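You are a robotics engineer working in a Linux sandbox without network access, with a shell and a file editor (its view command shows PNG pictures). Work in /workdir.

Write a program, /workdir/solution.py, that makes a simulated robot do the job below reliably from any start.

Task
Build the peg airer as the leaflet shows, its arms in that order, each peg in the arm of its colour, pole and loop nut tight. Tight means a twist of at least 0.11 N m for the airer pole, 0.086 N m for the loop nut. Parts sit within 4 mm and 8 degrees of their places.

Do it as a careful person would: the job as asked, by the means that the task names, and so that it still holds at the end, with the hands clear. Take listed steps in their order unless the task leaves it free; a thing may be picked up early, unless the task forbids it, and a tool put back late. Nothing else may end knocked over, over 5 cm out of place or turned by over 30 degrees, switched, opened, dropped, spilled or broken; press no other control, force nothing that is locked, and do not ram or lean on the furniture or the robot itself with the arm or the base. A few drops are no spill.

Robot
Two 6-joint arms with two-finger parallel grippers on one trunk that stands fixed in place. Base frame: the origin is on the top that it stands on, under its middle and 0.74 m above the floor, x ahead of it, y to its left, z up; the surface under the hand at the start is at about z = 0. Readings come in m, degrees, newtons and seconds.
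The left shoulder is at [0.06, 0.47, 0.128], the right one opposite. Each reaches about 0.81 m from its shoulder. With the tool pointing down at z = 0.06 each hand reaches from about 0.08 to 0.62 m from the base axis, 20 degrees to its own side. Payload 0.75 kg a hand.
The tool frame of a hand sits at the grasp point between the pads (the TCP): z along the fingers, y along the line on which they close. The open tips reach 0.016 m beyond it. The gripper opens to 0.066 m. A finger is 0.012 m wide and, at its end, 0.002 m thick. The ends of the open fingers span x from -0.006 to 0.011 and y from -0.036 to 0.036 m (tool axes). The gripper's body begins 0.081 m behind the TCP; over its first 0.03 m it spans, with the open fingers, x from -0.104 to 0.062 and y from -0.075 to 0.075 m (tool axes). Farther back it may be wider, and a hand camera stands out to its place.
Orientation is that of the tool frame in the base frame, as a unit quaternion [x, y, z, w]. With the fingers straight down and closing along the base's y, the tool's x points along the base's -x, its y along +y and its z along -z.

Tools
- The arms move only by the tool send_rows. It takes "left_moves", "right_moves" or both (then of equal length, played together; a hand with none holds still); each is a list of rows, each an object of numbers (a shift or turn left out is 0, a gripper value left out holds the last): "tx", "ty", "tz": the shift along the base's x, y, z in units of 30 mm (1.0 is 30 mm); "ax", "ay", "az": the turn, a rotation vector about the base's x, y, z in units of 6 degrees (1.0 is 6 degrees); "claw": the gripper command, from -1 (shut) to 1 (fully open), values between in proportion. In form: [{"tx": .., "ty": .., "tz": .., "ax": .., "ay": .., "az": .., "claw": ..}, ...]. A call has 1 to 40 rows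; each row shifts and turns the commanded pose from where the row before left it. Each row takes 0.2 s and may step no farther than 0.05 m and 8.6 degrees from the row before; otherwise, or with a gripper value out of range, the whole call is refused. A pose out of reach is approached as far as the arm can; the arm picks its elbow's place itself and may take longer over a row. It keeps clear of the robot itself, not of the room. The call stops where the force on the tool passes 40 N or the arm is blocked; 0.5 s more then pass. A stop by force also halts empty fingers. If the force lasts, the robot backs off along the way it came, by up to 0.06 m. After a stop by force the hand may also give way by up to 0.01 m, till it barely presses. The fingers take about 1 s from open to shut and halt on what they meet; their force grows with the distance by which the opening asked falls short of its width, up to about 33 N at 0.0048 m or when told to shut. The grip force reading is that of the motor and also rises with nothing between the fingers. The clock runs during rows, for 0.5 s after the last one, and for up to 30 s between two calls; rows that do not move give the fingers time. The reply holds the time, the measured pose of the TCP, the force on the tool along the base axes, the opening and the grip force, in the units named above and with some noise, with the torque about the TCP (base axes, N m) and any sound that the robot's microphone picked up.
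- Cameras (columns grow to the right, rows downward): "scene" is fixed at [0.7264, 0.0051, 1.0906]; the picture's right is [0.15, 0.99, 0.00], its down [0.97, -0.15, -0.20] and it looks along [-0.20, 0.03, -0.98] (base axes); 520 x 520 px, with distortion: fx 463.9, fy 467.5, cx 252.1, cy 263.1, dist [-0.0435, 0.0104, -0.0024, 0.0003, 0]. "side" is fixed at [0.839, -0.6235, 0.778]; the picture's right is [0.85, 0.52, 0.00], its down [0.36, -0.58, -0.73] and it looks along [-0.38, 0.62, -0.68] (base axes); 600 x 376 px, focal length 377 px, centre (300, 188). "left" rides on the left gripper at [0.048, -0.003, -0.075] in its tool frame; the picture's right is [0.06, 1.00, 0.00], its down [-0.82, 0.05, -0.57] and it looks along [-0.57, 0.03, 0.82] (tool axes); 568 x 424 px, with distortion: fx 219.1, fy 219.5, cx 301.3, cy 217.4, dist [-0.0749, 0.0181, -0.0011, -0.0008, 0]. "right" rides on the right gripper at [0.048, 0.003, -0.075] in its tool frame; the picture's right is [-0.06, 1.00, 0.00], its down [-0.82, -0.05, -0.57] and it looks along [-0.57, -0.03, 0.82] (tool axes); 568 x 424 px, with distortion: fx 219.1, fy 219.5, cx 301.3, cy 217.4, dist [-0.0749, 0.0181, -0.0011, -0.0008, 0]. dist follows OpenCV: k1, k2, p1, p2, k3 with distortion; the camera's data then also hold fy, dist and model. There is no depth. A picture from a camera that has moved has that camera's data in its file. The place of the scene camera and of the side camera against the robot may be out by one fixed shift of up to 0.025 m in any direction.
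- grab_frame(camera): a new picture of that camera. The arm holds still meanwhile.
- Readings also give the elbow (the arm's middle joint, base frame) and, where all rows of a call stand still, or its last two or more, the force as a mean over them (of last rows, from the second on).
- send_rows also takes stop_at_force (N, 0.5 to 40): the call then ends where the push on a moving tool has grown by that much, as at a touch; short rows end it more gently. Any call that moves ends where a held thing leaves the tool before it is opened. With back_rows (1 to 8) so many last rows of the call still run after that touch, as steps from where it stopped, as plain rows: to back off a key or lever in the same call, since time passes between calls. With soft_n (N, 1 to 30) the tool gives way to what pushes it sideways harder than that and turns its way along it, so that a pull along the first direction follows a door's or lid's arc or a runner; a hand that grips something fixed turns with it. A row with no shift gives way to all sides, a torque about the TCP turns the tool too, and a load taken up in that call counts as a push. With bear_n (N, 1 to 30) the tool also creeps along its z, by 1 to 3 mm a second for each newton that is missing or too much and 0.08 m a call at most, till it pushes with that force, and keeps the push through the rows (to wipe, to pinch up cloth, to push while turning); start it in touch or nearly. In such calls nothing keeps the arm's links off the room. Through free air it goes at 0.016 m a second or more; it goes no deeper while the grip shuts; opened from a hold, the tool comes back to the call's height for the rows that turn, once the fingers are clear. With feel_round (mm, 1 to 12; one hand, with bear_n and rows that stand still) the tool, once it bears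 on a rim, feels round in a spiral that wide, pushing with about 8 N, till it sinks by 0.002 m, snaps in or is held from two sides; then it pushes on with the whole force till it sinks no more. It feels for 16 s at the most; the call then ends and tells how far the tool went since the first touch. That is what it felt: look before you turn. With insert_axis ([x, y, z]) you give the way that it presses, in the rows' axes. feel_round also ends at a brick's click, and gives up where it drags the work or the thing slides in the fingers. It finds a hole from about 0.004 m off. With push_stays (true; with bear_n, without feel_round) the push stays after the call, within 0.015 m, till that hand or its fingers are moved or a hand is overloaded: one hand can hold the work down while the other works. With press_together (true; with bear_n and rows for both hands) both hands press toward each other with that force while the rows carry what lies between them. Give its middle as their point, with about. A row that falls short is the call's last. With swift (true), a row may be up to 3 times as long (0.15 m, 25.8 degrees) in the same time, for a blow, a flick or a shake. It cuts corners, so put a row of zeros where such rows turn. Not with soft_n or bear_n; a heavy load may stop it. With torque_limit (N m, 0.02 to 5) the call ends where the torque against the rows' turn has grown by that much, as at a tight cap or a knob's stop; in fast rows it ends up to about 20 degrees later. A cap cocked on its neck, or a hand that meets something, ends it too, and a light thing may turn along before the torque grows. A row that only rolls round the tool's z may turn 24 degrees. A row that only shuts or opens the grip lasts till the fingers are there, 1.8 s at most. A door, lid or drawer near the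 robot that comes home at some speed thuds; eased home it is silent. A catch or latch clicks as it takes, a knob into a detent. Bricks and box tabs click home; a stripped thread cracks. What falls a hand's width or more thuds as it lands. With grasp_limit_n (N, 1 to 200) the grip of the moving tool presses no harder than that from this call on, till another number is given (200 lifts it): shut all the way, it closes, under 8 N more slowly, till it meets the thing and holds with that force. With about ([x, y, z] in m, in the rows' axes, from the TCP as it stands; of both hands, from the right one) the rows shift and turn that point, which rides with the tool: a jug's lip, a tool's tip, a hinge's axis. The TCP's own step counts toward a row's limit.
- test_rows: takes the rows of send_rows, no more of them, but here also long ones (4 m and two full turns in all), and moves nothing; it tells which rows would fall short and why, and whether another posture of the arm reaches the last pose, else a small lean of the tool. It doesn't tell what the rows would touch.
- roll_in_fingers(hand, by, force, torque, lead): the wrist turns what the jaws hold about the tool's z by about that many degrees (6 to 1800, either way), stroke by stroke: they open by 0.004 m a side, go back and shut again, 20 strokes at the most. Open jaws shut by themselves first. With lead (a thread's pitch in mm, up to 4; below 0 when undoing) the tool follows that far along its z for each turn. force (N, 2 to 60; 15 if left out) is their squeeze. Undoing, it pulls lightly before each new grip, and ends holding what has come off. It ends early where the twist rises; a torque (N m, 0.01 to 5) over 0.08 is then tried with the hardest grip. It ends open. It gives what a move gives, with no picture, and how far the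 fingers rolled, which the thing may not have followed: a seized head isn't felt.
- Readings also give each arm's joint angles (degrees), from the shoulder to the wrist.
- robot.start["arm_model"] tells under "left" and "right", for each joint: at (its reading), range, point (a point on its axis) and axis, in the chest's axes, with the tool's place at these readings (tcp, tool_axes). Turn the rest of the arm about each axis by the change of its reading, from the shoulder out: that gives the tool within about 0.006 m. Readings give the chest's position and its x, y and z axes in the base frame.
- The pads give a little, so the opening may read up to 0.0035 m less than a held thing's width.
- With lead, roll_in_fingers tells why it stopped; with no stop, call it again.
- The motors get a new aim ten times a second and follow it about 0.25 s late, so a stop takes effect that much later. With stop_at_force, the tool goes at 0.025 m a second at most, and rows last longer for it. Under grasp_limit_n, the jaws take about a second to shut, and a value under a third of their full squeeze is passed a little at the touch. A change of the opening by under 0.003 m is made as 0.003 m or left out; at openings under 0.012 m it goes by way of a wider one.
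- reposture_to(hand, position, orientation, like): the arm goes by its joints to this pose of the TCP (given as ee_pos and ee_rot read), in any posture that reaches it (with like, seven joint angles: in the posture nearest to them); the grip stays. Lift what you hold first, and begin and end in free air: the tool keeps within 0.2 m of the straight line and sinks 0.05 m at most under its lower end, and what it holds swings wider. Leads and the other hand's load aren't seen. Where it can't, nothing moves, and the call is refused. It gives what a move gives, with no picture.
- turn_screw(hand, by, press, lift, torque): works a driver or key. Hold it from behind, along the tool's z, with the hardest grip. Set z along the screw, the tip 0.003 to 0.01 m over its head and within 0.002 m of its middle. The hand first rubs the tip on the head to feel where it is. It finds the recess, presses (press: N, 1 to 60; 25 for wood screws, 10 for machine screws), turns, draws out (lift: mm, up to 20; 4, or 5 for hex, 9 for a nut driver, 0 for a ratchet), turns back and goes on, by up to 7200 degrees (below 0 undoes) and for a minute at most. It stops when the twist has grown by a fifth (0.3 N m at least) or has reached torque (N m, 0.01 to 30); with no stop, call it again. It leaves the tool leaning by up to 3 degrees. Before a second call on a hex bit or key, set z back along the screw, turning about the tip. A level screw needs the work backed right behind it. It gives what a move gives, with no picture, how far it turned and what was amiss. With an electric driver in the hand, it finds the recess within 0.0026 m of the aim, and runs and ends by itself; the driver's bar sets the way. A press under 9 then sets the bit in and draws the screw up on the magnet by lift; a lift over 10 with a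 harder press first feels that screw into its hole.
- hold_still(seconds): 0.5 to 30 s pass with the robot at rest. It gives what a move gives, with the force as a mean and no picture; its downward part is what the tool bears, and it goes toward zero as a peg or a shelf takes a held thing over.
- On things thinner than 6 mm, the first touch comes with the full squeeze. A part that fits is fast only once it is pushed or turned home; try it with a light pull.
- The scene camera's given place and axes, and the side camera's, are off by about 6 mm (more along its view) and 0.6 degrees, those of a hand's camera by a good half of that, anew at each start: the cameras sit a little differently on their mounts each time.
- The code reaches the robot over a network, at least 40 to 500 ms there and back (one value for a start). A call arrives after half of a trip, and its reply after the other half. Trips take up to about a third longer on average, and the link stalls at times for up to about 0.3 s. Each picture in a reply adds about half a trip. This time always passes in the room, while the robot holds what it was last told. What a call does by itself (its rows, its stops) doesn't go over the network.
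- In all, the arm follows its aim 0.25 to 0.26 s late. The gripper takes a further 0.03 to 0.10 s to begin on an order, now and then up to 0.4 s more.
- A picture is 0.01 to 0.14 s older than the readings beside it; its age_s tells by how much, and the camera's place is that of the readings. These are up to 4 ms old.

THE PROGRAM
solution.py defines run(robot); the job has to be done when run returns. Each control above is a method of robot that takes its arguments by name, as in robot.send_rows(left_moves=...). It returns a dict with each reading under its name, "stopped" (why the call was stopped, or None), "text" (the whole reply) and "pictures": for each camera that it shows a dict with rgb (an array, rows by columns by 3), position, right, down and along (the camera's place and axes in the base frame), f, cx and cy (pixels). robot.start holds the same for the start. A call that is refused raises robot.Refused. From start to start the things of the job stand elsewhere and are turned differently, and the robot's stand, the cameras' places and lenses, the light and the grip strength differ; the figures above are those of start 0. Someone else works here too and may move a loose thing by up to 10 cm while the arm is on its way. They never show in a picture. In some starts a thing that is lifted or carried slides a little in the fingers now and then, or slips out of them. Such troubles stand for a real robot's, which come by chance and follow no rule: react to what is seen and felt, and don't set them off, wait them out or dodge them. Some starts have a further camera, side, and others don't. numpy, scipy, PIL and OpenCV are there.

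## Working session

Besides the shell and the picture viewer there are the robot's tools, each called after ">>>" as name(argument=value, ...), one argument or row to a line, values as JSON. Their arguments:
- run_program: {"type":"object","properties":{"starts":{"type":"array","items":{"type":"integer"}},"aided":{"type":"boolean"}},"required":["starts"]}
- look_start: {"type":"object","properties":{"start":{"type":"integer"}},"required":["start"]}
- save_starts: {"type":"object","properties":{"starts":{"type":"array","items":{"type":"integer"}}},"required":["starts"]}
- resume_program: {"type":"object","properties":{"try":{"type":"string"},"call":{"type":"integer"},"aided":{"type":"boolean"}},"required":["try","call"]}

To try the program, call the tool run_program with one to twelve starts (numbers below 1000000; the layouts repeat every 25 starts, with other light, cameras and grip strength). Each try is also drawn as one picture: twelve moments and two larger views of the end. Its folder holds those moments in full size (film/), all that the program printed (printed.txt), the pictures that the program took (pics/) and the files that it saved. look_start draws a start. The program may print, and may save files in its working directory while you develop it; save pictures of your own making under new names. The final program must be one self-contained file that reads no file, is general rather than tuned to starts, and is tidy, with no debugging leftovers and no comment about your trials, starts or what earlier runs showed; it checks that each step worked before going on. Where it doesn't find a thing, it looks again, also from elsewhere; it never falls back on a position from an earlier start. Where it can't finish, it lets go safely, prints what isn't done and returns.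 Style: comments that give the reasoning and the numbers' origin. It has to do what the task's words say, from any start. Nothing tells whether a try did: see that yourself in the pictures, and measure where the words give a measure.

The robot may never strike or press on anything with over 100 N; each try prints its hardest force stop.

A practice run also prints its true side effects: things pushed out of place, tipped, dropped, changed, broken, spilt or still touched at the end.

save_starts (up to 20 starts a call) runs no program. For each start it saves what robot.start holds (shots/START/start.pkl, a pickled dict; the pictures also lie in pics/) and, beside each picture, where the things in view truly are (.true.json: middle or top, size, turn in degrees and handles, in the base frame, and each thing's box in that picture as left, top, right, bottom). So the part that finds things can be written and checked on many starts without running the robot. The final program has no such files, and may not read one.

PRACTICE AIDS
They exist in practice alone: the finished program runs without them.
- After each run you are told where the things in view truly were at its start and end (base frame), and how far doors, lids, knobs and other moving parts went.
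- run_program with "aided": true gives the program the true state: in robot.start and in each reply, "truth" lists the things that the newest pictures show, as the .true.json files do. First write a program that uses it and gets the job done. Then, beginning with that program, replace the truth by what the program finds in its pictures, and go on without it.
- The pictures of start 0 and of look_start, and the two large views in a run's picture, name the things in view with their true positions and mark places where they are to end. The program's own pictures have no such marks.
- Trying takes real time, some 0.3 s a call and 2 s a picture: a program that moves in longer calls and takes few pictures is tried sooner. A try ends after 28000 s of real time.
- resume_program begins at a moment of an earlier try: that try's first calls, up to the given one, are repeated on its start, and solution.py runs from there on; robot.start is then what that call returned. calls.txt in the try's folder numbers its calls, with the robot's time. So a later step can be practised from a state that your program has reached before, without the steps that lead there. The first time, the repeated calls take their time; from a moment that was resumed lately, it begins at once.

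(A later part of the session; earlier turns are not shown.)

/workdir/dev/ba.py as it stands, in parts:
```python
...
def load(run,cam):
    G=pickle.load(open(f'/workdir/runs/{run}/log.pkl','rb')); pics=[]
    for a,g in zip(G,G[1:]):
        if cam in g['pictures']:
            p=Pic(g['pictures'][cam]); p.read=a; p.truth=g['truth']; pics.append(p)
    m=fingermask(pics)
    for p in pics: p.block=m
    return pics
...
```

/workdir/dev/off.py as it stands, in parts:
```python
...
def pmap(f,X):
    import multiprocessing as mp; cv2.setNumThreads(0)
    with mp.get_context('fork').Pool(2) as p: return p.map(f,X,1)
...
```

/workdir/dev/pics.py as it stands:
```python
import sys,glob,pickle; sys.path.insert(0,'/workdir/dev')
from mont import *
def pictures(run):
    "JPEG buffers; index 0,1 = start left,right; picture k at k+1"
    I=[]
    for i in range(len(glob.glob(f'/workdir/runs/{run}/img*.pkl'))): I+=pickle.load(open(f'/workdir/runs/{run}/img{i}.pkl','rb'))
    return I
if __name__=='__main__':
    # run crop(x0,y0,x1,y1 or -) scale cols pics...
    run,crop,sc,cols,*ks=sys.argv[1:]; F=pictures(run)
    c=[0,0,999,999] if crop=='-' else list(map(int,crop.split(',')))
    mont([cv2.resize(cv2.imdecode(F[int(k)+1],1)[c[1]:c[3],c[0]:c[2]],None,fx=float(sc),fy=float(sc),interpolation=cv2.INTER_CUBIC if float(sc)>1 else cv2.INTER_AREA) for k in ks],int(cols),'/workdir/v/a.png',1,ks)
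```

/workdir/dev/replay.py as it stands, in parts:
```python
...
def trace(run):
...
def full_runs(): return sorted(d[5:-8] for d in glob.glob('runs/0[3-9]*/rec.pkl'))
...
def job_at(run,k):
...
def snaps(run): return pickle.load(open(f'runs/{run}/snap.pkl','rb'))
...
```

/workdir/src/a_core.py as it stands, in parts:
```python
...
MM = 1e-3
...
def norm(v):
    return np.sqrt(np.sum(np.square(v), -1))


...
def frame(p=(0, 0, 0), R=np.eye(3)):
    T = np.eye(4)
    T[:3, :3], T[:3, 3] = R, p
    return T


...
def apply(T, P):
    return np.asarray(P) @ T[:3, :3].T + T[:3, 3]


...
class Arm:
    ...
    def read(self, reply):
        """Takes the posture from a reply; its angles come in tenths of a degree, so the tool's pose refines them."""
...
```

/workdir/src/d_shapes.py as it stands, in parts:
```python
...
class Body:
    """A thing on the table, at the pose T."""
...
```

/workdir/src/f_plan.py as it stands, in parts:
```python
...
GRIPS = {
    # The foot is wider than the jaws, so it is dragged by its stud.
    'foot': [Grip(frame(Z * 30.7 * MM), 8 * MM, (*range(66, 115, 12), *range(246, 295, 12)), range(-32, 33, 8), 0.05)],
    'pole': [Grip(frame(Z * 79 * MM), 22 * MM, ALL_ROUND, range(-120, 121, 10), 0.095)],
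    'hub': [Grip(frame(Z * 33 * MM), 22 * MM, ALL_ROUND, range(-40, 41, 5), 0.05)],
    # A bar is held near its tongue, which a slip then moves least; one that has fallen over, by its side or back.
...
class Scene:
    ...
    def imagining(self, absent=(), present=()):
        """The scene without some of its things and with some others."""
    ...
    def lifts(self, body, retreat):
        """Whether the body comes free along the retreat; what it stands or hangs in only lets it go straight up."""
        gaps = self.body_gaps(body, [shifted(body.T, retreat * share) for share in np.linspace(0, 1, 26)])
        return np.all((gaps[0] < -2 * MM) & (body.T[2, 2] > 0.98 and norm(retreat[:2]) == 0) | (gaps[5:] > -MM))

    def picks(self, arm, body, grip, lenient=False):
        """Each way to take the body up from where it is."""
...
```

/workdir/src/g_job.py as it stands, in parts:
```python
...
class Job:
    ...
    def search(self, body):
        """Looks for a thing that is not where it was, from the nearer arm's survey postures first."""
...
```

View /workdir/v/a.png

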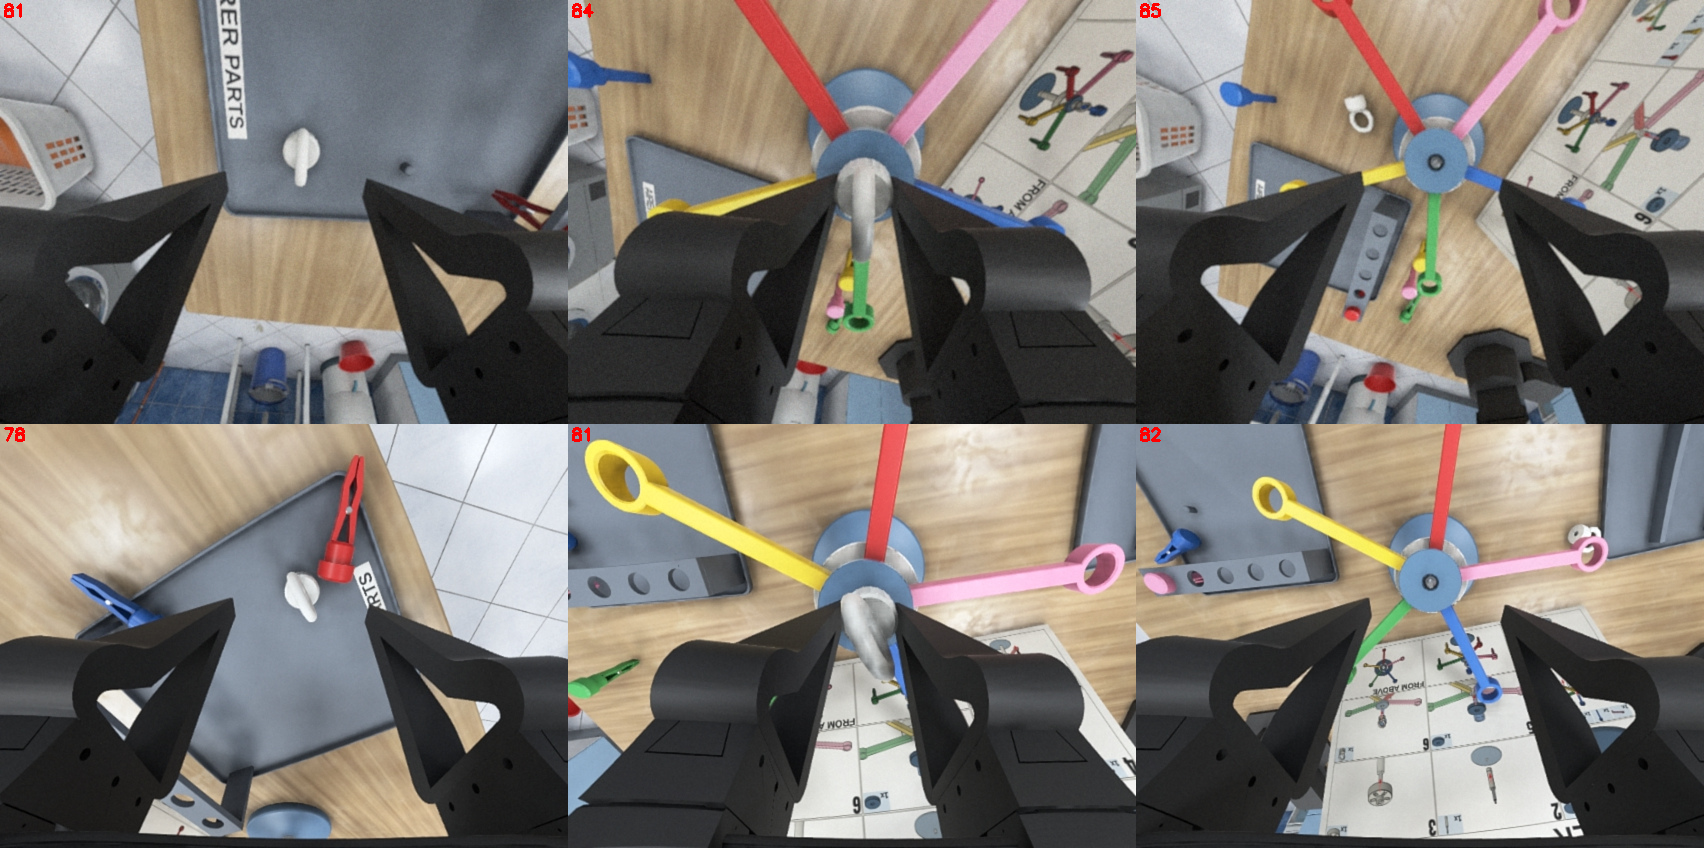

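```bash
cd /workdir && grep -A200 "mount blue peg" runs/043_start308/log.txt | grep -i "blue\|TROUBLE\|seat\|height\|proud\|SOUND" | head -50 | cut -c1-170
```

```text
1207 c757 p94 mount blue peg
1207 c757 p94 direct blue peg 10.62 -40 (0.008, False) 0 False
1216 c759 p95 refit blue peg 0.9  98 [-0.3 1.2 -0. -0.3 1.1 -0. ]
1222 c763 p95 grip blue peg 24.3
1232 c767 p96 refit blue peg 0.85  36 [-0.8 0.2 0. -0. -3.9 -0. ]
1232 c767 p96 refit blue arm 0.86  32 [ 0. -1.5 0.2 0. 0. -0.8]
1236 c770 p97 refit blue peg 0.51 [8, -1, -1, -6, 9, 3] 30 [ 0.6 -0.2 0.2 -0.1 -5.9 -0.1]
1236 c770 p97 refit blue arm 0.48 [18, 9, 9, -7, -13] 59 [ 0.2 -1.5 0.1 0. 0. -0.8]
1262 c792 p97 seat 17 [3.7, 2.0, 0.9, -0.2, -0.4, -0.3, -0.2, 0.3, -0.8] [[-1.5, 0.0, -0.8, 4.0]] floor -3.5
1263 c794 p98 refit blue peg 0.53 [2, -4, -5, -4, 6, -3] 25 [ 2.2 -0.5 0.6 0.1 -11.9 0. ]
1263 c794 p98 refit blue arm 0.26 [1, -9, -11, -4, -3] 14 [-0.22 0.79 0.01 -0.01 -0. 0.01]
1263 c794 p98 height [-0.8 0.5 14.8] True
1271 c799 p99 refit blue arm 0.38 [11, -2, 3] 56 [-0.7 -0. 0.1 -0.3 -0.5 -2.5]
1271 c799 p99 refit blue peg 0.83 [-6, 34, -19] 34 [-2.1 10.9 1.4 -7.1 -1.5 -3. ]
1322 c824 p102 seat 8 [4.1, 2.7, -3.8, -5.6] [[-0.2, 0.0, -6.3, 0.0]] floor -3.5
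1323 c826 p103 height [ 1.5 -0.5 9.8] True
1331 c831 p104 press blue peg red peg [4.8 4.5 4.8 inf] [25, 45]
1352 c842 p106 refit blue arm 0.62 [27, 5, 21, -12, -18] 59 [ 0.8 -3.7 0.4 0. -0.1 -1.5]
1352 c842 p106 refit blue peg 0.55 [23, 10, 2] 61 [ 0. -0.1 0.1 -5.1 1.4 -0. ]
1364 c849 p106 TROUBLE the fingers missed the blue peg
1421 c880 p108 proud [-3.5 7.7] [0.0245, 0.0243]
1425 c882 p108 proud [-3.6 5.9] [0.0245, 0.0243]
1429 c884 p108 proud [-3.5 0.4] [0.0245, 0.0243]
1434 c886 p108 proud [-4.6 -3.1] [0.0245, 0.0243]
1495 c920 p112 proud [ 7.7 10.2] [0.0243, 0.0243]
1499 c922 p112 proud [5.5 4.4] [0.0243, 0.0243]
1503 c924 p112 proud [-3.6 -1.7] [0.0243, 0.0243]
1508 c926 p112 proud [-3.4 -2.5] [0.0243, 0.0243]
1524 c938 p114 press blue peg yellow peg [5.6 inf 6.4 6.8] [25, 25]
1551 c952 p116 refit blue arm 0.66 [30, -9, 23, -6, -18] 60 [ 0.7 -2.1 0.1 0. -0.1 -0.9]
1551 c952 p116 refit blue peg 0.5 [19, 9, 1] 59 [ 0. -0.1 0.1 -5.8 1.6 -0. ]
1562 c958 p116 TROUBLE the fingers missed the blue peg
1571 c964 p116 press blue peg yellow peg [6.1 inf 7.1 7.2] [45, 25]
1597 c975 p118 refit blue arm 0.55 [21, -11, 16, -11, -18] 55 [ 0.4 -1. 0.3 0. -0.1 -1.4]
1597 c975 p118 refit blue peg 0.07 [-10, -11, -13] 68 [ 0. 0. -2.5 -0.3 -0.1 0. ]
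1597 c975 p118 TROUBLE the blue peg is not where it was
1627 c988 p122 refit blue arm 0.86  237 [ 0.2 -1. 0.2 -1. -0.1 -2.6]
1627 c988 p122 refit blue peg 0.69 [138, 83, -65] 279 [-1.6 3.8 11.2 -9.6 -2.6 0.3]
1627 c988 p122 press red peg blue peg [7. inf 7.9 6.8] [55, 25]
1644 c990 p123 refit blue arm 0.69 [24, 0, 17, 11, -11] 44 [ 1.9 -1.1 0.3 0. 0.1 -0.9]
1644 c990 p123 refit blue peg 0.11 [-6, -20, -19] 60 [-0.1 0. -2.9 -0.3 -0.6 -0. ]
1644 c990 p123 TROUBLE the blue peg is not where it was
1661 c998 p127 refit blue arm 0.88  237 [ 0.4 -0.9 0.6 -1. -0.2 -2.6]
1661 c998 p127 refit blue peg 0.67 [132, 80, -66] 277 [-1.7 4. 11.1 -9.5 -2.4 0.4]
1661 c998 p127 press red peg blue peg [7. inf 7.9 6.9] [55, 25]
1677 c1000 p128 refit blue arm 0.74 [26, -15, 16, 15, -12] 42 [-0.27 -0.09 0.39 0.01 0.01 -0.17]
1677 c1000 p128 refit blue peg 0.44 [11, -6, -10] 40 [-0. 0.1 -4.7 0.2 -0.1 -0. ]
1693 c1009 p129 TROUBLE the red peg is not where it was
1722 c1022 p133 refit blue arm 0.84  206 [ 0.86 -0.62 0.16 -0.67 -0.06 -0.73]
```

```bash
cd /workdir && python3 dev/pics.py 043_start308 - 1.0 3 95 96 97 98 99 106; sed -n "/^SHAPES/,/^}/p" src/d_shapes.py
```

```text
SHAPES = {
    'foot': ([Round(68, 0, 10.7)], [Round(68, 10.7, 21, top=16), Round(4, 21, 32)]),
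    'pole': ([Round(11, 0, 90.5), Metal(6, 90, 139), Metal(3.8, 139, 151.5)], []),
    'hub': ([Round(36, 0, 24)] + [Pocket((15.35, -5, -1), (29.3, 5, 25), rz(72 * k)) for k in range(5)],
            [Round(11.3, 24, 37)]),
    'arm': ([Block((-6.5, -5.75, 18), (115, 5.75, 32)), Block((-6.5, -4.5, 0), (6.5, 4.5, 18)),
             Round(14.6, 18, 32, bore=10.2, x=127.5)], []),
    'disc': ([Round(26.3, 0, 12)], []),
    'nut': ([Round(13, 0, 14), Loop(14.6, 3.6, 31)], []),
    'peg': ([Round(13, 64.3, 74), Round(13, 74, 76, top=11), Round(9, 50.5, 64.3), Clip(6.5, 14, 50.5, top=7),
             Clip(4.5, 0, 14, top=6.5)], []),
    'parts tray': ([Block((-135, -120, 0), (135, 120, 4)), Block((-120, -110, 68), (-85, 110, 74))] + rim(135, 120),
                   [Block((-120, y, 0), (-85, y + 6, 70)) for y in (-110, 104)]),
    'arm tray': ([Block((-135, -120, 0), (135, 120, 4))] + rim(135, 120),
                 [Block((-122, y, 0), (100, y + 8, 24)) for y in (-44, 36)]),
    'canopy': ([Round(165, 134, 160), Round(157, 83, 134, bore=143), Round(68, 0, 20), Round(20, 20, 210)], []),
    'berth': ([Round(25, 0, 88)], []),
    'leaflet': ([Block((-210, 0, -8), (210, 303, 0))], []),
}
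```

View /workdir/v/a.png

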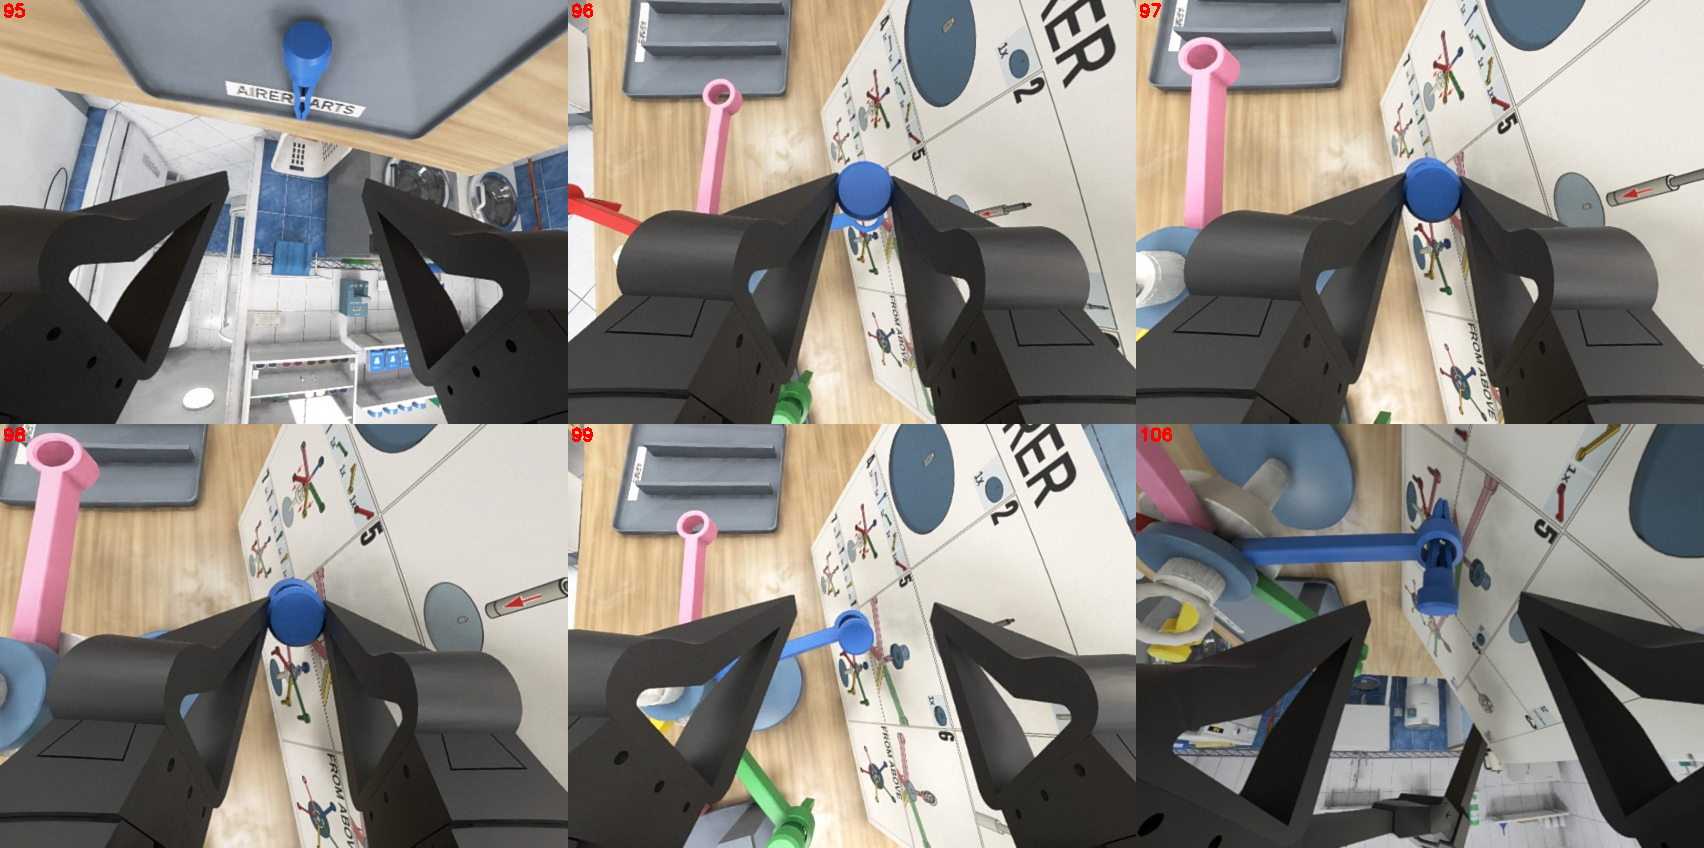

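```bash
cd /workdir && cat > /tmp/t12.py <<'E'
import glob,re,collections
rows=[];sl=[]
for f in sorted(glob.glob('runs/0[34][0-9]_*/log.txt')):
    if f[5:8]<'038': continue
    cur=None; load=None
    for l in open(f):
        m=re.search(r'direct (\w+) peg ([\d.]+) (-?\d+)',l)
        if m: cur=dict(run=f[5:17],c=m[1],cost=float(m[2]),lean=int(m[3]))
        m=re.search(r'grip (\w+ \w+)',l)
        if m: load=m[1]
        if 'height' in l or 'votes' in l or 'stroke' in l or 'SEARCH' in l or 'mount' in l or 'via' in l or 'direct' in l: load=None
        m=load and re.search(r'refit '+load+r' ([\d.]+) (\[.*?\])? +(\d+) \[(.*?)\](.*)',l)
        if m:
            x=[float(v) for v in m[4].split()]
            if (x[0]**2+x[2]**2)**.5>3.5 and 'foot' not in load: sl.append((load.split()[1],f[5:17],l.split()[2],m[1],m[2],m[3],x[0],x[2],x[4],m[5]))
        m=re.search(r'seat (\d+)',l)
        if m and cur: cur['n']=int(m[1])
        m=re.search(r'height \[(.*?)\]',l)
        if m and cur: cur['h']=float(m[1].split()[2]); rows.append(cur); cur=None
by=collections.defaultdict(list)
for r in rows: by[min(max(r['lean']//16*16,-48),64)].append(r)
for k in sorted(by): print(k,len(by[k]),'odd:',[(r['n'],r['h']) for r in by[k] if r['n']>13 or r['h']>13.5])
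for s in sorted(sl): print(*s)
E
python3 /tmp/t12.py
```

```text
-48 1 odd: [(17, 14.8)]
0 12 odd: []
16 50 odd: []
32 17 odd: []
48 64 odd: [(5, 13.6)]
64 11 odd: [(5, 14.2)]
arm 038_start127 p56 0.9 [42, 35, 47, 4, 2, 2, 2, 10, 3, -2] 73 -2.9 7.9 -4.3  | err [-0.5, -0.7, -3.7] tilt 6/2
arm 038_start127 p60 0.82 [41, 45, 41, 6, -4, -3, 10, 18, 3, -2] 76 -1.4 4.6 -2.4  | err [0.4, -0.5, -1.7] tilt 2/1
arm 038_start127 p66 0.88 [44, 45, 47, 1, -1, 1, 8, 14, 2, -2] 74 -2.9 8.1 -3.9  | err [-0.1, -1.2, -3.5] tilt 3/1
arm 038_start127 p80 0.87 [42, 39, 45, 5, -1, 7, 7, 16, 3, -2] 74 -3.5 7.3 -4.9  | err [-0.9, -1.2, -4.2] tilt 5/1
arm 038_start138 p54 0.9 [44, 45, 42, 5, -12, 12, 17, 16, -5, 1] 73 -1.3 4.5 -1.8  | err [0.4, -1.5, -1.3] tilt 4/1
arm 039_start127 p53 0.83 [47, 45, 47, 36, -2, 13] 79 -2.8 8.7 -0.4  | err [-0.7, -1.5, -5.0] tilt 4/0
arm 039_start127 p61 0.81 [43, 43, 43, 3, 12, 17] 80 -1.7 4.5 -2.2  | err [-0.3, -0.5, -2.7] tilt 3/1
arm 039_start127 p67 0.88 [40, 40, 47, 10, 5, 16] 74 -3.2 8.1 -4.2  | err [-0.0, -1.3, -3.8] tilt 4/1
arm 039_start127 p73 0.8 [16, 40, 44, 36, -2, 13] 71 -2.6 8.9 0.1  | err [-0.3, -1.5, -5.2] tilt 1/4
arm 039_start127 p79 0.86 [40, 39, 47, 31, 11, 17] 79 -3.8 8.1 -3.9  | err [-0.8, -1.1, -3.4] tilt 4/1
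arm 039_start134 p70 0.9 [41, 39, 41, 22, 32, 13] 67 -2.3 7.6 -0.5  | err [0.2, -0.0, -4.1] tilt 0/5
arm 039_start146 p65 0.91 [45, 43, 46, 2, 5, 17] 71 -3.0 7.6 -4.8  | err [-0.9, 0.2, -3.1] tilt 3/2
arm 039_start146 p74 0.88 [45, 45, 45, -8, 11, 21] 73 -2.4 4.3 -2.2  | err [-0.2, 0.1, -1.5] tilt 1/2
arm 039_start146 p85 0.84 [20, 45, 42, 30, 3, 17] 69 -1.7 4.7 2.1  | err [0.3, -0.5, -2.4] tilt 3/6
arm 039_start146 p92 0.79 [35, 33, 37, 10, 7, 23] 70 -2.8 7.9 -4.5  | err [0.1, -0.0, -2.8] tilt 4/1
arm 040_start161 p44 0.74 [21, 32, 32, 25, 17, 14] 51 -1.0 4.4 2.3  | err [0.2, -0.6, -1.4] tilt 2/4
arm 041_start130 p55 0.89 [39, 41, 45, 6, 19, 20] 69 -3.0 7.8 -4.4  | err [0.0, -1.8, -2.4] tilt 5/1
arm 041_start137 p51 0.85 [43, 44, 40, -1, 21, 20] 75 -1.0 4.5 -2.5  | err [0.5, 0.0, -1.8] tilt 3/1
arm 041_start137 p64 0.88 [45, 38, 46, 14, 20, 14] 73 -3.1 8.0 -4.4  | err [0.5, -0.7, -4.1] tilt 7/2
arm 041_start156 p81 0.87 [24, 29, 27, 20, 18, 10] 49 -2.1 4.4 -2.1  | err [-0.4, -1.0, -1.7] tilt 2/1
arm 042_start200 p80 0.79 [35, 32, 37, 7, 14, 20] 63 -3.8 7.8 -4.1  | err [0.5, -1.0, -3.0] tilt 7/2
arm 042_start210 p61 0.91 [45, 50, 46, 5, 18, 15] 82 -2.0 5.2 -2.1  | err [-0.2, -0.9, -2.8] tilt 4/1
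arm 042_start210 p66 0.76 [38, 31, 40, 1, 7, 13] 74 -2.3 8.0 -4.2  | err [0.8, -1.2, -4.4] tilt 5/1
arm 042_start214 p46 0.81 [30, 39, 41, 33, 22, 24] 64 -2.4 8.4 -0.6  | err [0.7, -1.0, -2.7] tilt 1/3
arm 042_start217 p56 0.9 [43, 46, 37, 27, 26, 20] 70 -2.4 4.6 1.0  | err [0.1, -0.1, -1.6] tilt 1/4
arm 042_start217 p62 0.85 [34, 43, 35, 19, 21, 20] 65 -1.1 5.1 2.4  | err [0.5, -0.7, -2.3] tilt 3/6
arm 043_start303 p77 0.82 [30, 43, 39, 39, 23, 22] 63 -2.4 4.4 2.1 
arm 043_start307 p48 0.8 [44, 45, 44, -3, 17, 15] 83 -2.1 4.1 -1.7 
arm 043_start307 p54 0.89 [48, 48, 50, 0, 21, 16] 78 -3.6 7.7 -3.6 
arm 043_start307 p66 0.82 [43, 47, 47, 2, 15, 18] 81 -3.1 7.4 -3.9 
arm 043_start310 p50 0.87 [37, 42, 37, -6, 15, 17] 69 -1.9 4.4 -2.0 
arm 043_start319 p62 0.8 [34, 22, 47, 35, -4, 35] 86 0.1 8.0 4.6 
arm 043_start321 p59 0.59 [17, 19, 11, 11, 8, 18] 70 -1.3 4.6 -2.4 
arm 043_start321 p67 0.86 [38, 36, 39, 30, 32, 13] 65 -3.3 7.8 -4.0 
nut 040_start160 p90 0.34 [7, -12, -10, -6, 6, -3] 45 2.9 2.6 1.7  | err [-0.7, -3.2, -1.3] tilt 7/0
nut 041_start129 p102 0.51 [23, -15, -14, -18, -9, -1] 67 3.3 1.3 1.4  | err [-0.6, -0.1, -0.1] tilt 2/0
nut 042_start224 p77 0.59 [7, 9, 6, 3, 5, -5] 26 -0.8 4.6 -0.3  | err [-0.8, 0.1, -5.1] tilt 1/1
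nut 043_start309 p82 0.56 [8, 9, 8, 5, 8, 7] 27 -1.9 4.3 -1.0 
nut 043_start309 p84 0.59 [10, 11, 9, 4, 5, 9] 30 -1.4 4.4 -0.8 
nut 043_start313 p80 0.62 [4, 10, 4, 2, -1, 1] 30 -1.6 4.6 -1.1 
peg 038_start127 p136 0.73 [5, 12, 4, 5, 10, 5, 5, 3, -2, -5] 7 -2.9 4.4 -2.7  | err [4.8, -4.3, -10.0] tilt 0/5
peg 038_start127 p97 0.39 [-2, -7, -11, -9, -5, -6, -10, -5, -3, 2] 28 3.6 3.1 34.4  | err [-6.5, 42.1, -9.6] tilt 35/56
peg 039_start127 p109 0.76 [13, 9, 18, 11, 3, -1] 23 1.0 9.9 -6.0  | err [0.7, 1.0, -13.9] tilt 1/4
peg 039_start146 p120 0.69 [9, 13, 9, -2, 8, 12] 12 -3.4 3.4 -1.9  | err [4.1, -5.3, -4.3] tilt 1/8
peg 041_start137 p113 0.64 [25, -2, -2, -11, 7, -1] 53 -2.1 -3.0 2.1  | err [0.2, 0.2, 0.1] tilt 3/1
peg 041_start147 p106 0.72 [9, 15, 17, 9, 2, 13] 12 -5.2 7.4 -2.7  | err [6.5, -6.0, -10.8] tilt 0/8
peg 041_start147 p115 0.81 None 52 5.1 3.3 -5.1  | err [-0.5, -0.7, 1.1] tilt 1/1
peg 041_start147 p94 0.73 [36, 28, 29, 11, 14, 24] 62 4.3 3.0 0.2  | err [-0.4, -1.0, 0.8] tilt 0/1
peg 042_start200 p26 0.79 [46, 25, 6, 7, 31, 15] 73 -1.9 -3.0 -1.0  | err [0.4, -0.1, 0.5] tilt 2/2
peg 042_start200 p27 0.69 [27, 15, -14, -14, 16, 11] 50 -1.9 -3.2 -0.6  | err [0.3, -0.5, 1.2] tilt 1/1
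peg 042_start200 p28 0.68 [30, 20, 2, 3, 15, 17] 58 -2.2 -2.8 -0.3  | err [0.7, -0.2, 0.6] tilt 2/2
peg 043_start307 p95 0.76 [15, 6, 13, 18, 4, 15] 31 1.4 15.2 -1.1 
peg 043_start320 p88 0.25 [-10, -17, -17, -17, -19, -5] 60 -3.8 -3.1 13.8 
peg 043_start320 p88 0.39 [-10, 2, -10, -21, -19, -5, -3, -3, -2] 60 -3.8 -2.9 -49.5 
peg 043_start321 p111 0.57 [14, 9, 17, 4, 8, 16] 25 -4.0 7.7 -5.2 
peg 043_start321 p112 0.58 [2, 5, 16, 1, 3, -4] 19 -4.3 8.3 -5.6 
pole 039_start146 p53 0.83 [42, 45, 36, 29, 32, 31] 67 -0.8 5.1 -0.3  | err [0.6, -0.5, -4.7] tilt 1/0
pole 041_start129 p37 0.81 [39, 43, 32, 33, 34, 18] 68 -0.1 4.7 -1.6  | err [-0.6, -0.4, -4.8] tilt 1/0
pole 041_start130 p44 0.83 [44, 40, 44, 38, 22, 33] 82 -0.5 9.2 -1.1  | err [0.2, 0.2, -10.9] tilt 1/0
pole 041_start130 p45 0.79 [32, 27, 32, 23, 7, 10] 72 -0.0 9.7 -1.8  | err [0.2, -0.5, -20.7] tilt 0/0
pole 041_start141 p32 0.81 [39, 37, 37, 36, 43, 26] 68 2.8 3.7 -3.8  | err [-2.3, -2.1, -4.0] tilt 3/0
pole 042_start203 p40 0.79 [40, 37, 40, 34, 28, 29] 62 0.0 10.2 -0.8  | err [-0.8, 0.1, -9.7] tilt 1/0
pole 042_start220 p34 0.84 [39, 43, 41, 35, 29, 15] 77 -0.2 4.4 -0.8  | err [-0.1, -0.7, -4.0] tilt 1/1
pole 043_start301 p43 0.77 [38, 39, 29, 29, 34, 30] 66 0.1 5.0 -0.1 
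pole 043_start310 p30 0.85 [41, 43, 47, 33, 30, 38] 66 -0.4 9.6 -0.8 
```

```bash
cd /workdir && cat > /tmp/t13.py <<'E'
import glob,re,collections,numpy as np
n=collections.Counter()
for f in sorted(glob.glob('runs/0[34][0-9]_*/log.txt')):
    load=None
    for l in open(f):
        m=re.search(r'grip (\w+ \w+)',l)
        if m: load=m[1]; first=True
        if any(w in l for w in ('height','votes','stroke','SEARCH','mount','via','direct','seat')): load=None
        m=load and re.search(r'refit '+load+r' ([\d.]+) (\[.*?\])? +(\d+) \[(.*?)\] \| err \[(.*?)\](.*)',l)
        if m and first and 'foot' not in load:
            first=False; n[load.split()[1]]+=1
            x=[float(v) for v in m[4].split()]; e=[float(v) for v in m[5].split(',')]
            if e[2]>2.5 or np.hypot(x[0],x[2])>2.5 and np.linalg.norm(e)<1.6: print(load,f[5:17],l.split()[2],m[1],m[2],m[3],x[0],x[2],x[4],e,m[6])
print(n)
E
python3 /tmp/t13.py
```

```text
green peg 038_start134 p31 0.65 [28, 8, 0, -8, -8, -10, 16, 12, -1, -9] 58 -1.3 -2.6 -0.4 [0.5, -0.4, -0.1]  tilt 85/85
yellow peg 039_start127 p36 0.58 [13, 5, -15, -17, 16, 9] 40 0.7 0.3 -11.7 [0.2, -0.2, 6.7]  tilt 97/85
pink peg 039_start127 p118 0.64 [29, 21, 13, -4, 7, 7] 61 2.6 1.7 -0.2 [0.2, -0.6, -0.0]  tilt 1/3
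red arm 040_start161 p44 0.74 [21, 32, 32, 25, 17, 14] 51 -1.0 4.4 2.3 [0.2, -0.6, -1.4]  tilt 2/4
pink peg 040_start161 p134 0.78 [37, 27, 12, 8, 14, 14] 59 2.6 -0.1 -0.9 [1.2, -0.9, 0.1]  tilt 1/1
white nut 041_start129 p100 0.41 [15, -15, -11, -20, -2, -4] 65 2.5 0.7 -0.2 [-0.8, 0.5, -0.2]  tilt 1/1
blue peg 041_start129 p122 0.62 [30, 3, 5, -2, 18, 14] 68 -2.3 -2.2 -0.4 [0.3, -1.1, -0.6]  tilt 0/0
red peg 041_start147 p94 0.73 [36, 28, 29, 11, 14, 24] 62 4.3 3.0 0.2 [-0.4, -1.0, 0.8]  tilt 0/1
pink peg 041_start147 p114 0.83 None 66 3.0 1.8 -4.6 [0.3, -1.1, 0.7]  tilt 4/4
yellow peg 042_start200 p26 0.79 [46, 25, 6, 7, 31, 15] 73 -1.9 -3.0 -1.0 [0.4, -0.1, 0.5]  tilt 2/2
slate disc 042_start218 p71 0.79 [25, 4, -4, -9, 7, 17] 38 -0.7 -2.5 -1.4 [-0.3, -0.2, -0.1]  tilt 2/0
Counter({'peg': 146, 'arm': 123, 'hub': 25, 'nut': 25, 'pole': 24, 'disc': 22})
```

```bash
cd /workdir && cat > /tmp/t14.py <<'E'
exec(open('/workdir/dev/replay.py').read())
note=lambda *a:print(*a)
def one(a):
    run,k=a
    J,v=job_at(run,k); s=J.scene; out=[]
    S=snaps(run)[24]; s.table = Delaunay(np.concatenate([apply(T, Body(k,c,T).points) for k,c,T in S['things']] + [[a.shoulder for a in J.arms]])[:, :2])
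    s.canopy=Body('canopy',None,frame(J.foot.T[:3,3])); b=J.nut
    out.append(f'{run} {(b.T[:3,3]/MM).round()} {b.T[:3,2].round(2)} foot {(J.foot.T[:3,3]/MM).round()}')
    for arm in J.arms:
        for g in GRIPS['nut']:
            with s.imagining(J.bars): free=len(s.picks(arm,b,g))
            out.append(f'{arm.name} {[len(s.picks(arm,b,g,l)) for l in (0,1)]} nobars {free} lifts {s.lifts(b,g.rise*Z)} {sorted({(g.turns[w.turn],g.leans[w.lean]) for w in s.picks(arm,b,g,1)})[:30]}')
    return out
for o in pmap(one,[('043_start309',95),('043_start313',95)]): print('\n'.join(o))
E
python3 /tmp/t14.py
```

```text
043_start309 [554.  86.  16.] [-0.57  0.78 -0.25] foot [423.  88.  -0.]
left [0, 0] nobars 0 lifts True []
left [0, 0] nobars 0 lifts True []
left [0, 0] nobars 6 lifts True []
right [0, 0] nobars 0 lifts True []
right [0, 0] nobars 0 lifts True []
right [0, 0] nobars 0 lifts True []
043_start313 [387.  55. 166.] [0. 0. 1.] foot [387.  55.  -0.]
left [32, 42] nobars 40 lifts True [(0, 15), (0, 20), (0, 25), (0, 30), (0, 35), (0, 40), (0, 45), (0, 50), (0, 55), (0, 60), (0, 65), (0, 70), (0, 75), (180, -50), (180, -45), (180, -40), (180, -35), (180, -30), (180, -25), (180, -20), (180, -15)]
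left [58, 76] nobars 58 lifts True [(-30, 10), (-30, 15), (-30, 20), (-30, 25), (-30, 30), (-30, 35), (-30, 40), (-15, 10), (-15, 15), (-15, 20), (-15, 25), (-15, 30), (-15, 35), (-15, 40), (15, 35), (15, 40), (30, -40), (30, -35), (30, -30), (150, -40), (150, -35), (150, -30), (150, -25), (150, -20), (150, -15), (150, -10), (165, -40), (165, -35), (165, -30), (165, -25)]
left [3, 12] nobars 11 lifts True [(90, -64), (90, -56), (90, -48), (270, 48), (270, 56), (270, 64)]
right [16, 22] nobars 26 lifts True [(0, 40), (0, 45), (0, 50), (0, 55), (0, 60), (0, 65), (0, 70), (0, 75), (180, -50), (180, -45), (180, -40)]
right [12, 20] nobars 12 lifts True [(15, 35), (15, 40), (30, 30), (30, 35), (30, 40), (195, -40), (195, -35), (195, -30), (210, -40), (210, -35)]
right [3, 12] nobars 11 lifts True [(90, 48), (90, 56), (90, 64), (270, -64), (270, -56), (270, -48)]
```

```bash
cd /workdir && grep -A100 "SOUND thud" runs/043_start313/log.txt | grep "nut\|TROUBLE\|SEARCH\|via" | head -20 | cut -c1-170; sed -i "s/\[('043_start309',95),('043_start313',95)\]/[('043_start313',len(snaps('043_start313')))]/" /tmp/t14.py; python3 /tmp/t14.py
```

```text
933 c525 p82 refit white nut 0.02 [-8, -14, -15, -13, -15, -14] 40 [ 0.06 0.3 -0.02 -0.32 0.05 -0.46]
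933 c525 p82 SEARCH white nut
953 c533 p86 refit white nut 0.15  186 [ 3.7 -6.1 6.3 1.6 1. 0.8]
990 c542 p90 refit white nut 0.15  204 [ 4.2 -6.4 6. 1.6 0.7 0.6]
1025 c551 p94 refit white nut 0.15  204 [ 4.2 -6.4 6. 1.6 0.7 0.6]
1051 c560 p98 refit white nut 0.13  349 [ 4.9 -3.6 8.9 1. 0.6 0. ]
1051 c560 p98 TROUBLE the white nut is not in its place
1051 c560 p98 mount white nut
1051 c560 p98 TROUBLE the white nut cannot be picked up
1051 c560 p98 mount white nut
1051 c560 p98 SEARCH white nut
1105 c569 p102 TROUBLE the white nut cannot be picked up
1105 c569 p102 mount white nut
1105 c569 p102 SEARCH white nut
1162 c578 p106 TROUBLE the white nut cannot be picked up
1162 c578 p106 mount white nut
1162 c578 p106 SEARCH white nut
1218 c587 p110 TROUBLE the white nut cannot be picked up
1218 c587 p110 mount white nut
1218 c587 p110 SEARCH white nut
043_start313 [ 395. -153.   17.] [-0.42 -0.86 -0.3 ] foot [387.  55.  -0.]
left [0, 0] nobars 0 lifts True []
left [0, 0] nobars 0 lifts True []
left [0, 0] nobars 0 lifts True []
right [0, 0] nobars 0 lifts True []
right [0, 0] nobars 0 lifts True []
right [8, 16] nobars 26 lifts True [(90, -80), (90, -72), (90, -64), (90, -56), (270, 72), (270, 80), (270, 88), (270, 104)]
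```

```bash
cd /workdir && cat > /tmp/t15.py <<'E'
exec(open('/workdir/dev/replay.py').read())
import re
R=full_runs(); print(len(R))
for run in R:
    L=open(f'runs/{run}/log.txt').read().split('\n')
    if any('SCATTERED' in l for l in L): continue
    O=None
    for i,l in enumerate(L):
        if re.search('left the fingers|thinner|swung in',l) and 'TROUBLE' in l and not any('INJECT' in x for x in L[max(0,i-4):i]):
            c=int(l.split()[1][1:]); g=next((int(x.split()[1][1:]) for x in L[i::-1] if ' grip ' in x),None)
            O=O or trace(run)
            while O[c]['n']!='send_rows' or len(O[c]['rows'])<2 and c>g+1 and 'claw' in O[c]['rows'][0]: c-=1
            st=re.search(r'row (\d+)',O[c]['r']['text'].split('clock')[0])
            print(run,l.split('TROUBLE')[1],'calls',c-g,'row',st and st[1],'/',len(O[c]['rows']),'dt %.0f'%(O[c]['r']['clock']-O[g]['r']['clock']),((O[c]['T']-O[g]['T'])[:3,3]/MM).round())
E
python3 /tmp/t15.py; cat dev/drydrop.py
```

```text
70
030_start0  the white hub left the fingers calls 2 row None / 6 dt 3 [-2.  1. 53.]
031_start107  the slate foot left the fingers calls 2 row None / 21 dt 5 [-54.  36.   1.]
031_start107  the slate foot left the fingers calls 2 row None / 16 dt 4 [-49.  32.   7.]
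031_start107  the slate foot left the fingers calls 2 row None / 12 dt 4 [-49.  21.   9.]
031_start110  the slate foot left the fingers calls 2 row None / 16 dt 5 [-87.   7.  10.]
032_start131  the slate foot left the fingers calls 2 row None / 6 dt 6 [-57. 112.  -3.]
033_start145  the slate foot left the fingers calls 3 row None / 10 dt 9 [-86. 145.  -1.]
035_start145  the slate foot left the fingers calls 3 row None / 10 dt 8 [-84. 135.  -4.]
037_start134  the red peg has swung in the fingers calls 18 row None / 1 dt 26 [-69. 214.  12.]
037_start138  the pink peg has swung in the fingers calls 21 row None / 1 dt 24 [ 69. 199.  16.]
037_start169  the pink arm has swung in the fingers calls 26 row None / 1 dt 30 [-52. 278.  99.]
038_start127  the red peg has swung in the fingers calls 29 row None / 1 dt 40 [ 203. -302.  157.]
038_start127  the red peg left the fingers calls 42 row None / 1 dt 66 [218.  28.   5.]
038_start138  the pink arm left the fingers calls 3 row None / 40 dt 6 [  7.  85. 111.]
038_start146  the yellow peg has swung in the fingers calls 17 row None / 1 dt 24 [-77. 235.  14.]
038_start146  the yellow peg has swung in the fingers calls 21 row None / 19 dt 38 [-76.  62.  93.]
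038_start146  the green peg has swung in the fingers calls 18 row None / 1 dt 27 [ 64. 256.  13.]
038_start146  the green peg has swung in the fingers calls 22 row None / 22 dt 43 [131. 171.  33.]
038_start146  the green peg has swung in the fingers calls 39 row None / 1 dt 69 [59. 87. 14.]
038_start146  the green peg has swung in the fingers calls 43 row None / 18 dt 84 [131. 180.  33.]
039_start146  the slate foot left the fingers calls 2 row None / 10 dt 5 [ 1. 79. -1.]
039_start146  the slate foot left the fingers calls 2 row None / 10 dt 6 [  8. 113.  -1.]
040_start161  the blue arm has swung in the fingers calls 42 row None / 1 dt 52 [ 15. 375. 120.]
040_start164  the white pole has swung in the fingers calls 5 row None / 19 dt 10 [ -88. -374.   46.]
041_start140  the slate foot left the fingers calls 3 row None / 6 dt 8 [-90. 118.  -2.]
041_start147  the yellow arm left the fingers calls 3 row None / 40 dt 6 [ 18.  84. 101.]
043_start303  the pink arm left the fingers calls 2 row None / 5 dt 3 [-1. -0. 40.]
043_start319  the green arm left the fingers calls 2 row None / 5 dt 3 [-2. -1. 38.]
043_start320  the red peg has swung in the fingers calls 22 row None / 1 dt 38 [ 298. -243.  140.]
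043_start321  the slate foot left the fingers calls 2 row None / 8 dt 6 [-49.  89.   0.]
exec(open('/workdir/dev/dry.py').read())
def case(a):
    global J,note
    kind,rest,seed=a; rng=np.random.default_rng(seed); run=survey_runs()[rng.integers(26)]
    out=[]; note=lambda *a:out.append(' '.join(str(np.round(x,2 if np.size(x)==1 else 0)) if isinstance(x,(np.ndarray,float)) else str(x).strip() for x in a)) if a[0].strip() in ('direct','via','TROUBLE') else 0
    class R: start=pickle.load(open(f'runs/{run}/log.pkl','rb'))[0]
    J=Job(R); t0=time.time(); S=J.scene
    for a,c in zip(J.arms,pickle.load(open(f'cache/{run}.pkl','rb'))[0]): a.cal=c; a.sag=np.zeros(6); a.q=a.aim=PARK.copy()
    W=pickle.load(open(f'cache/{run}.world','rb')); J.leaflet=Body(*W[0]); J.places.update({p:frame(R=rz(72*k))@frame([o,0,h]) for P,o,h in ((J.bars,POCKET,.116),(J.pegs,POCKET+RING,.0835)) for k,p in enumerate(P)})
    S.things=[J.leaflet,J.foot,J.disc,J.hub,J.pole,J.nut,*J.trays,*J.bars,*J.pegs]
    for b in S.things: b.T=[w[2] for w in W if w[:2]==(b.kind,b.colour)][0]
    S.table=Delaunay(np.concatenate([apply(t.T,t.points) for t in S.things]+[[a.shoulder for a in J.arms]])[:,:2])
    S.canopy=Body('canopy',None,frame(S.work_spot(J.arms,J.leaflet,J.trays))); spot=S.canopy.T[:3,3]; J.foot.T=frame(spot)
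    order=[J.pole,J.hub,*J.bars,J.disc,J.nut,*J.pegs]; b={'arm':J.bars[rng.integers(5)],'peg':J.pegs[rng.integers(5)]}.get(kind) or getattr(J,kind)
    for p in J.pegs:
        if norm((p.T[:3,3]-spot)[:2])<.17: p.T=frame([.3,.55,0])
    d=J.handy_pocket(); J.built+=order[:order.index(b)]; J.stand_airer(frame(spot,rz(d-72*(J.bars.index(b) if kind=='arm' else 4))))
    pose=RESTS[kind][rest][0]; src=b.T[:3,3]*[1,1,0]; c=apply(pose,b.points).mean(0)*[1,1,0]
    while True:
        P=src+(spot-src)*rng.uniform(0,.4)+np.r_[rng.normal(0,.04,2),0]; T=frame(P,rz(rng.uniform(0,360)))@frame(-c)@pose; T=shifted(T,-Z*apply(T,b.points)[:,2].min())
        for h in (0,.004,.024 if kind=='arm' else 0):
            g=S.body_gaps(b,[shifted(T,Z*h)]).min()
            if g>-.5*MM: break
        if -.5*MM<g<3*MM: b.T=shifted(T,Z*h); break
    start=b.T; arm=J.right if kind=='arm' else J.left; base={'pole':J.foot,'hub':J.pole,'arm':J.hub,'disc':J.hub,'nut':J.disc}.get(kind) or J.bars[J.pegs.index(b)]
    if os.environ.get('WHY'):
        for g in GRIPS[kind]:
            w=S.picks(arm,b,g); print(seed,'picks',sorted({(g.turns[x.turn],g.leans[x.lean]) for x in w}),S.lifts(b,.05*Z))
        print('yaw',bearing(b.T[:3,0]),'places',[[p[0][:2,3].round(2).tolist() for p in S.free_places(b,[arm],r)] for r in STOPS[kind][1:2]])
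        globals()['note']=print
    try: J.mount(arm,b,base); res='OK'
    except Exception as e: res='FAIL '+(str(e) if isinstance(e,Trouble) else traceback.format_exc()[-260:])
    return f"{seed} {run[9:]} {b} r{rest} at {(P[:2]/MM).round()} h{h} d{norm((P-arm.shoulder)[:2]):.2f} t{time.time()-t0:.0f} {res} {[o.replace(str(b),'') for o in out]}"
if __name__=='__main__':
    kind,rests,n=sys.argv[1:4]; s0=int(sys.argv[4]) if len(sys.argv)>4 else 0
    print('\n'.join(pmap(case,[(kind,int(rests[i%len(rests)]),i) for i in range(s0,s0+int(n))])))
```

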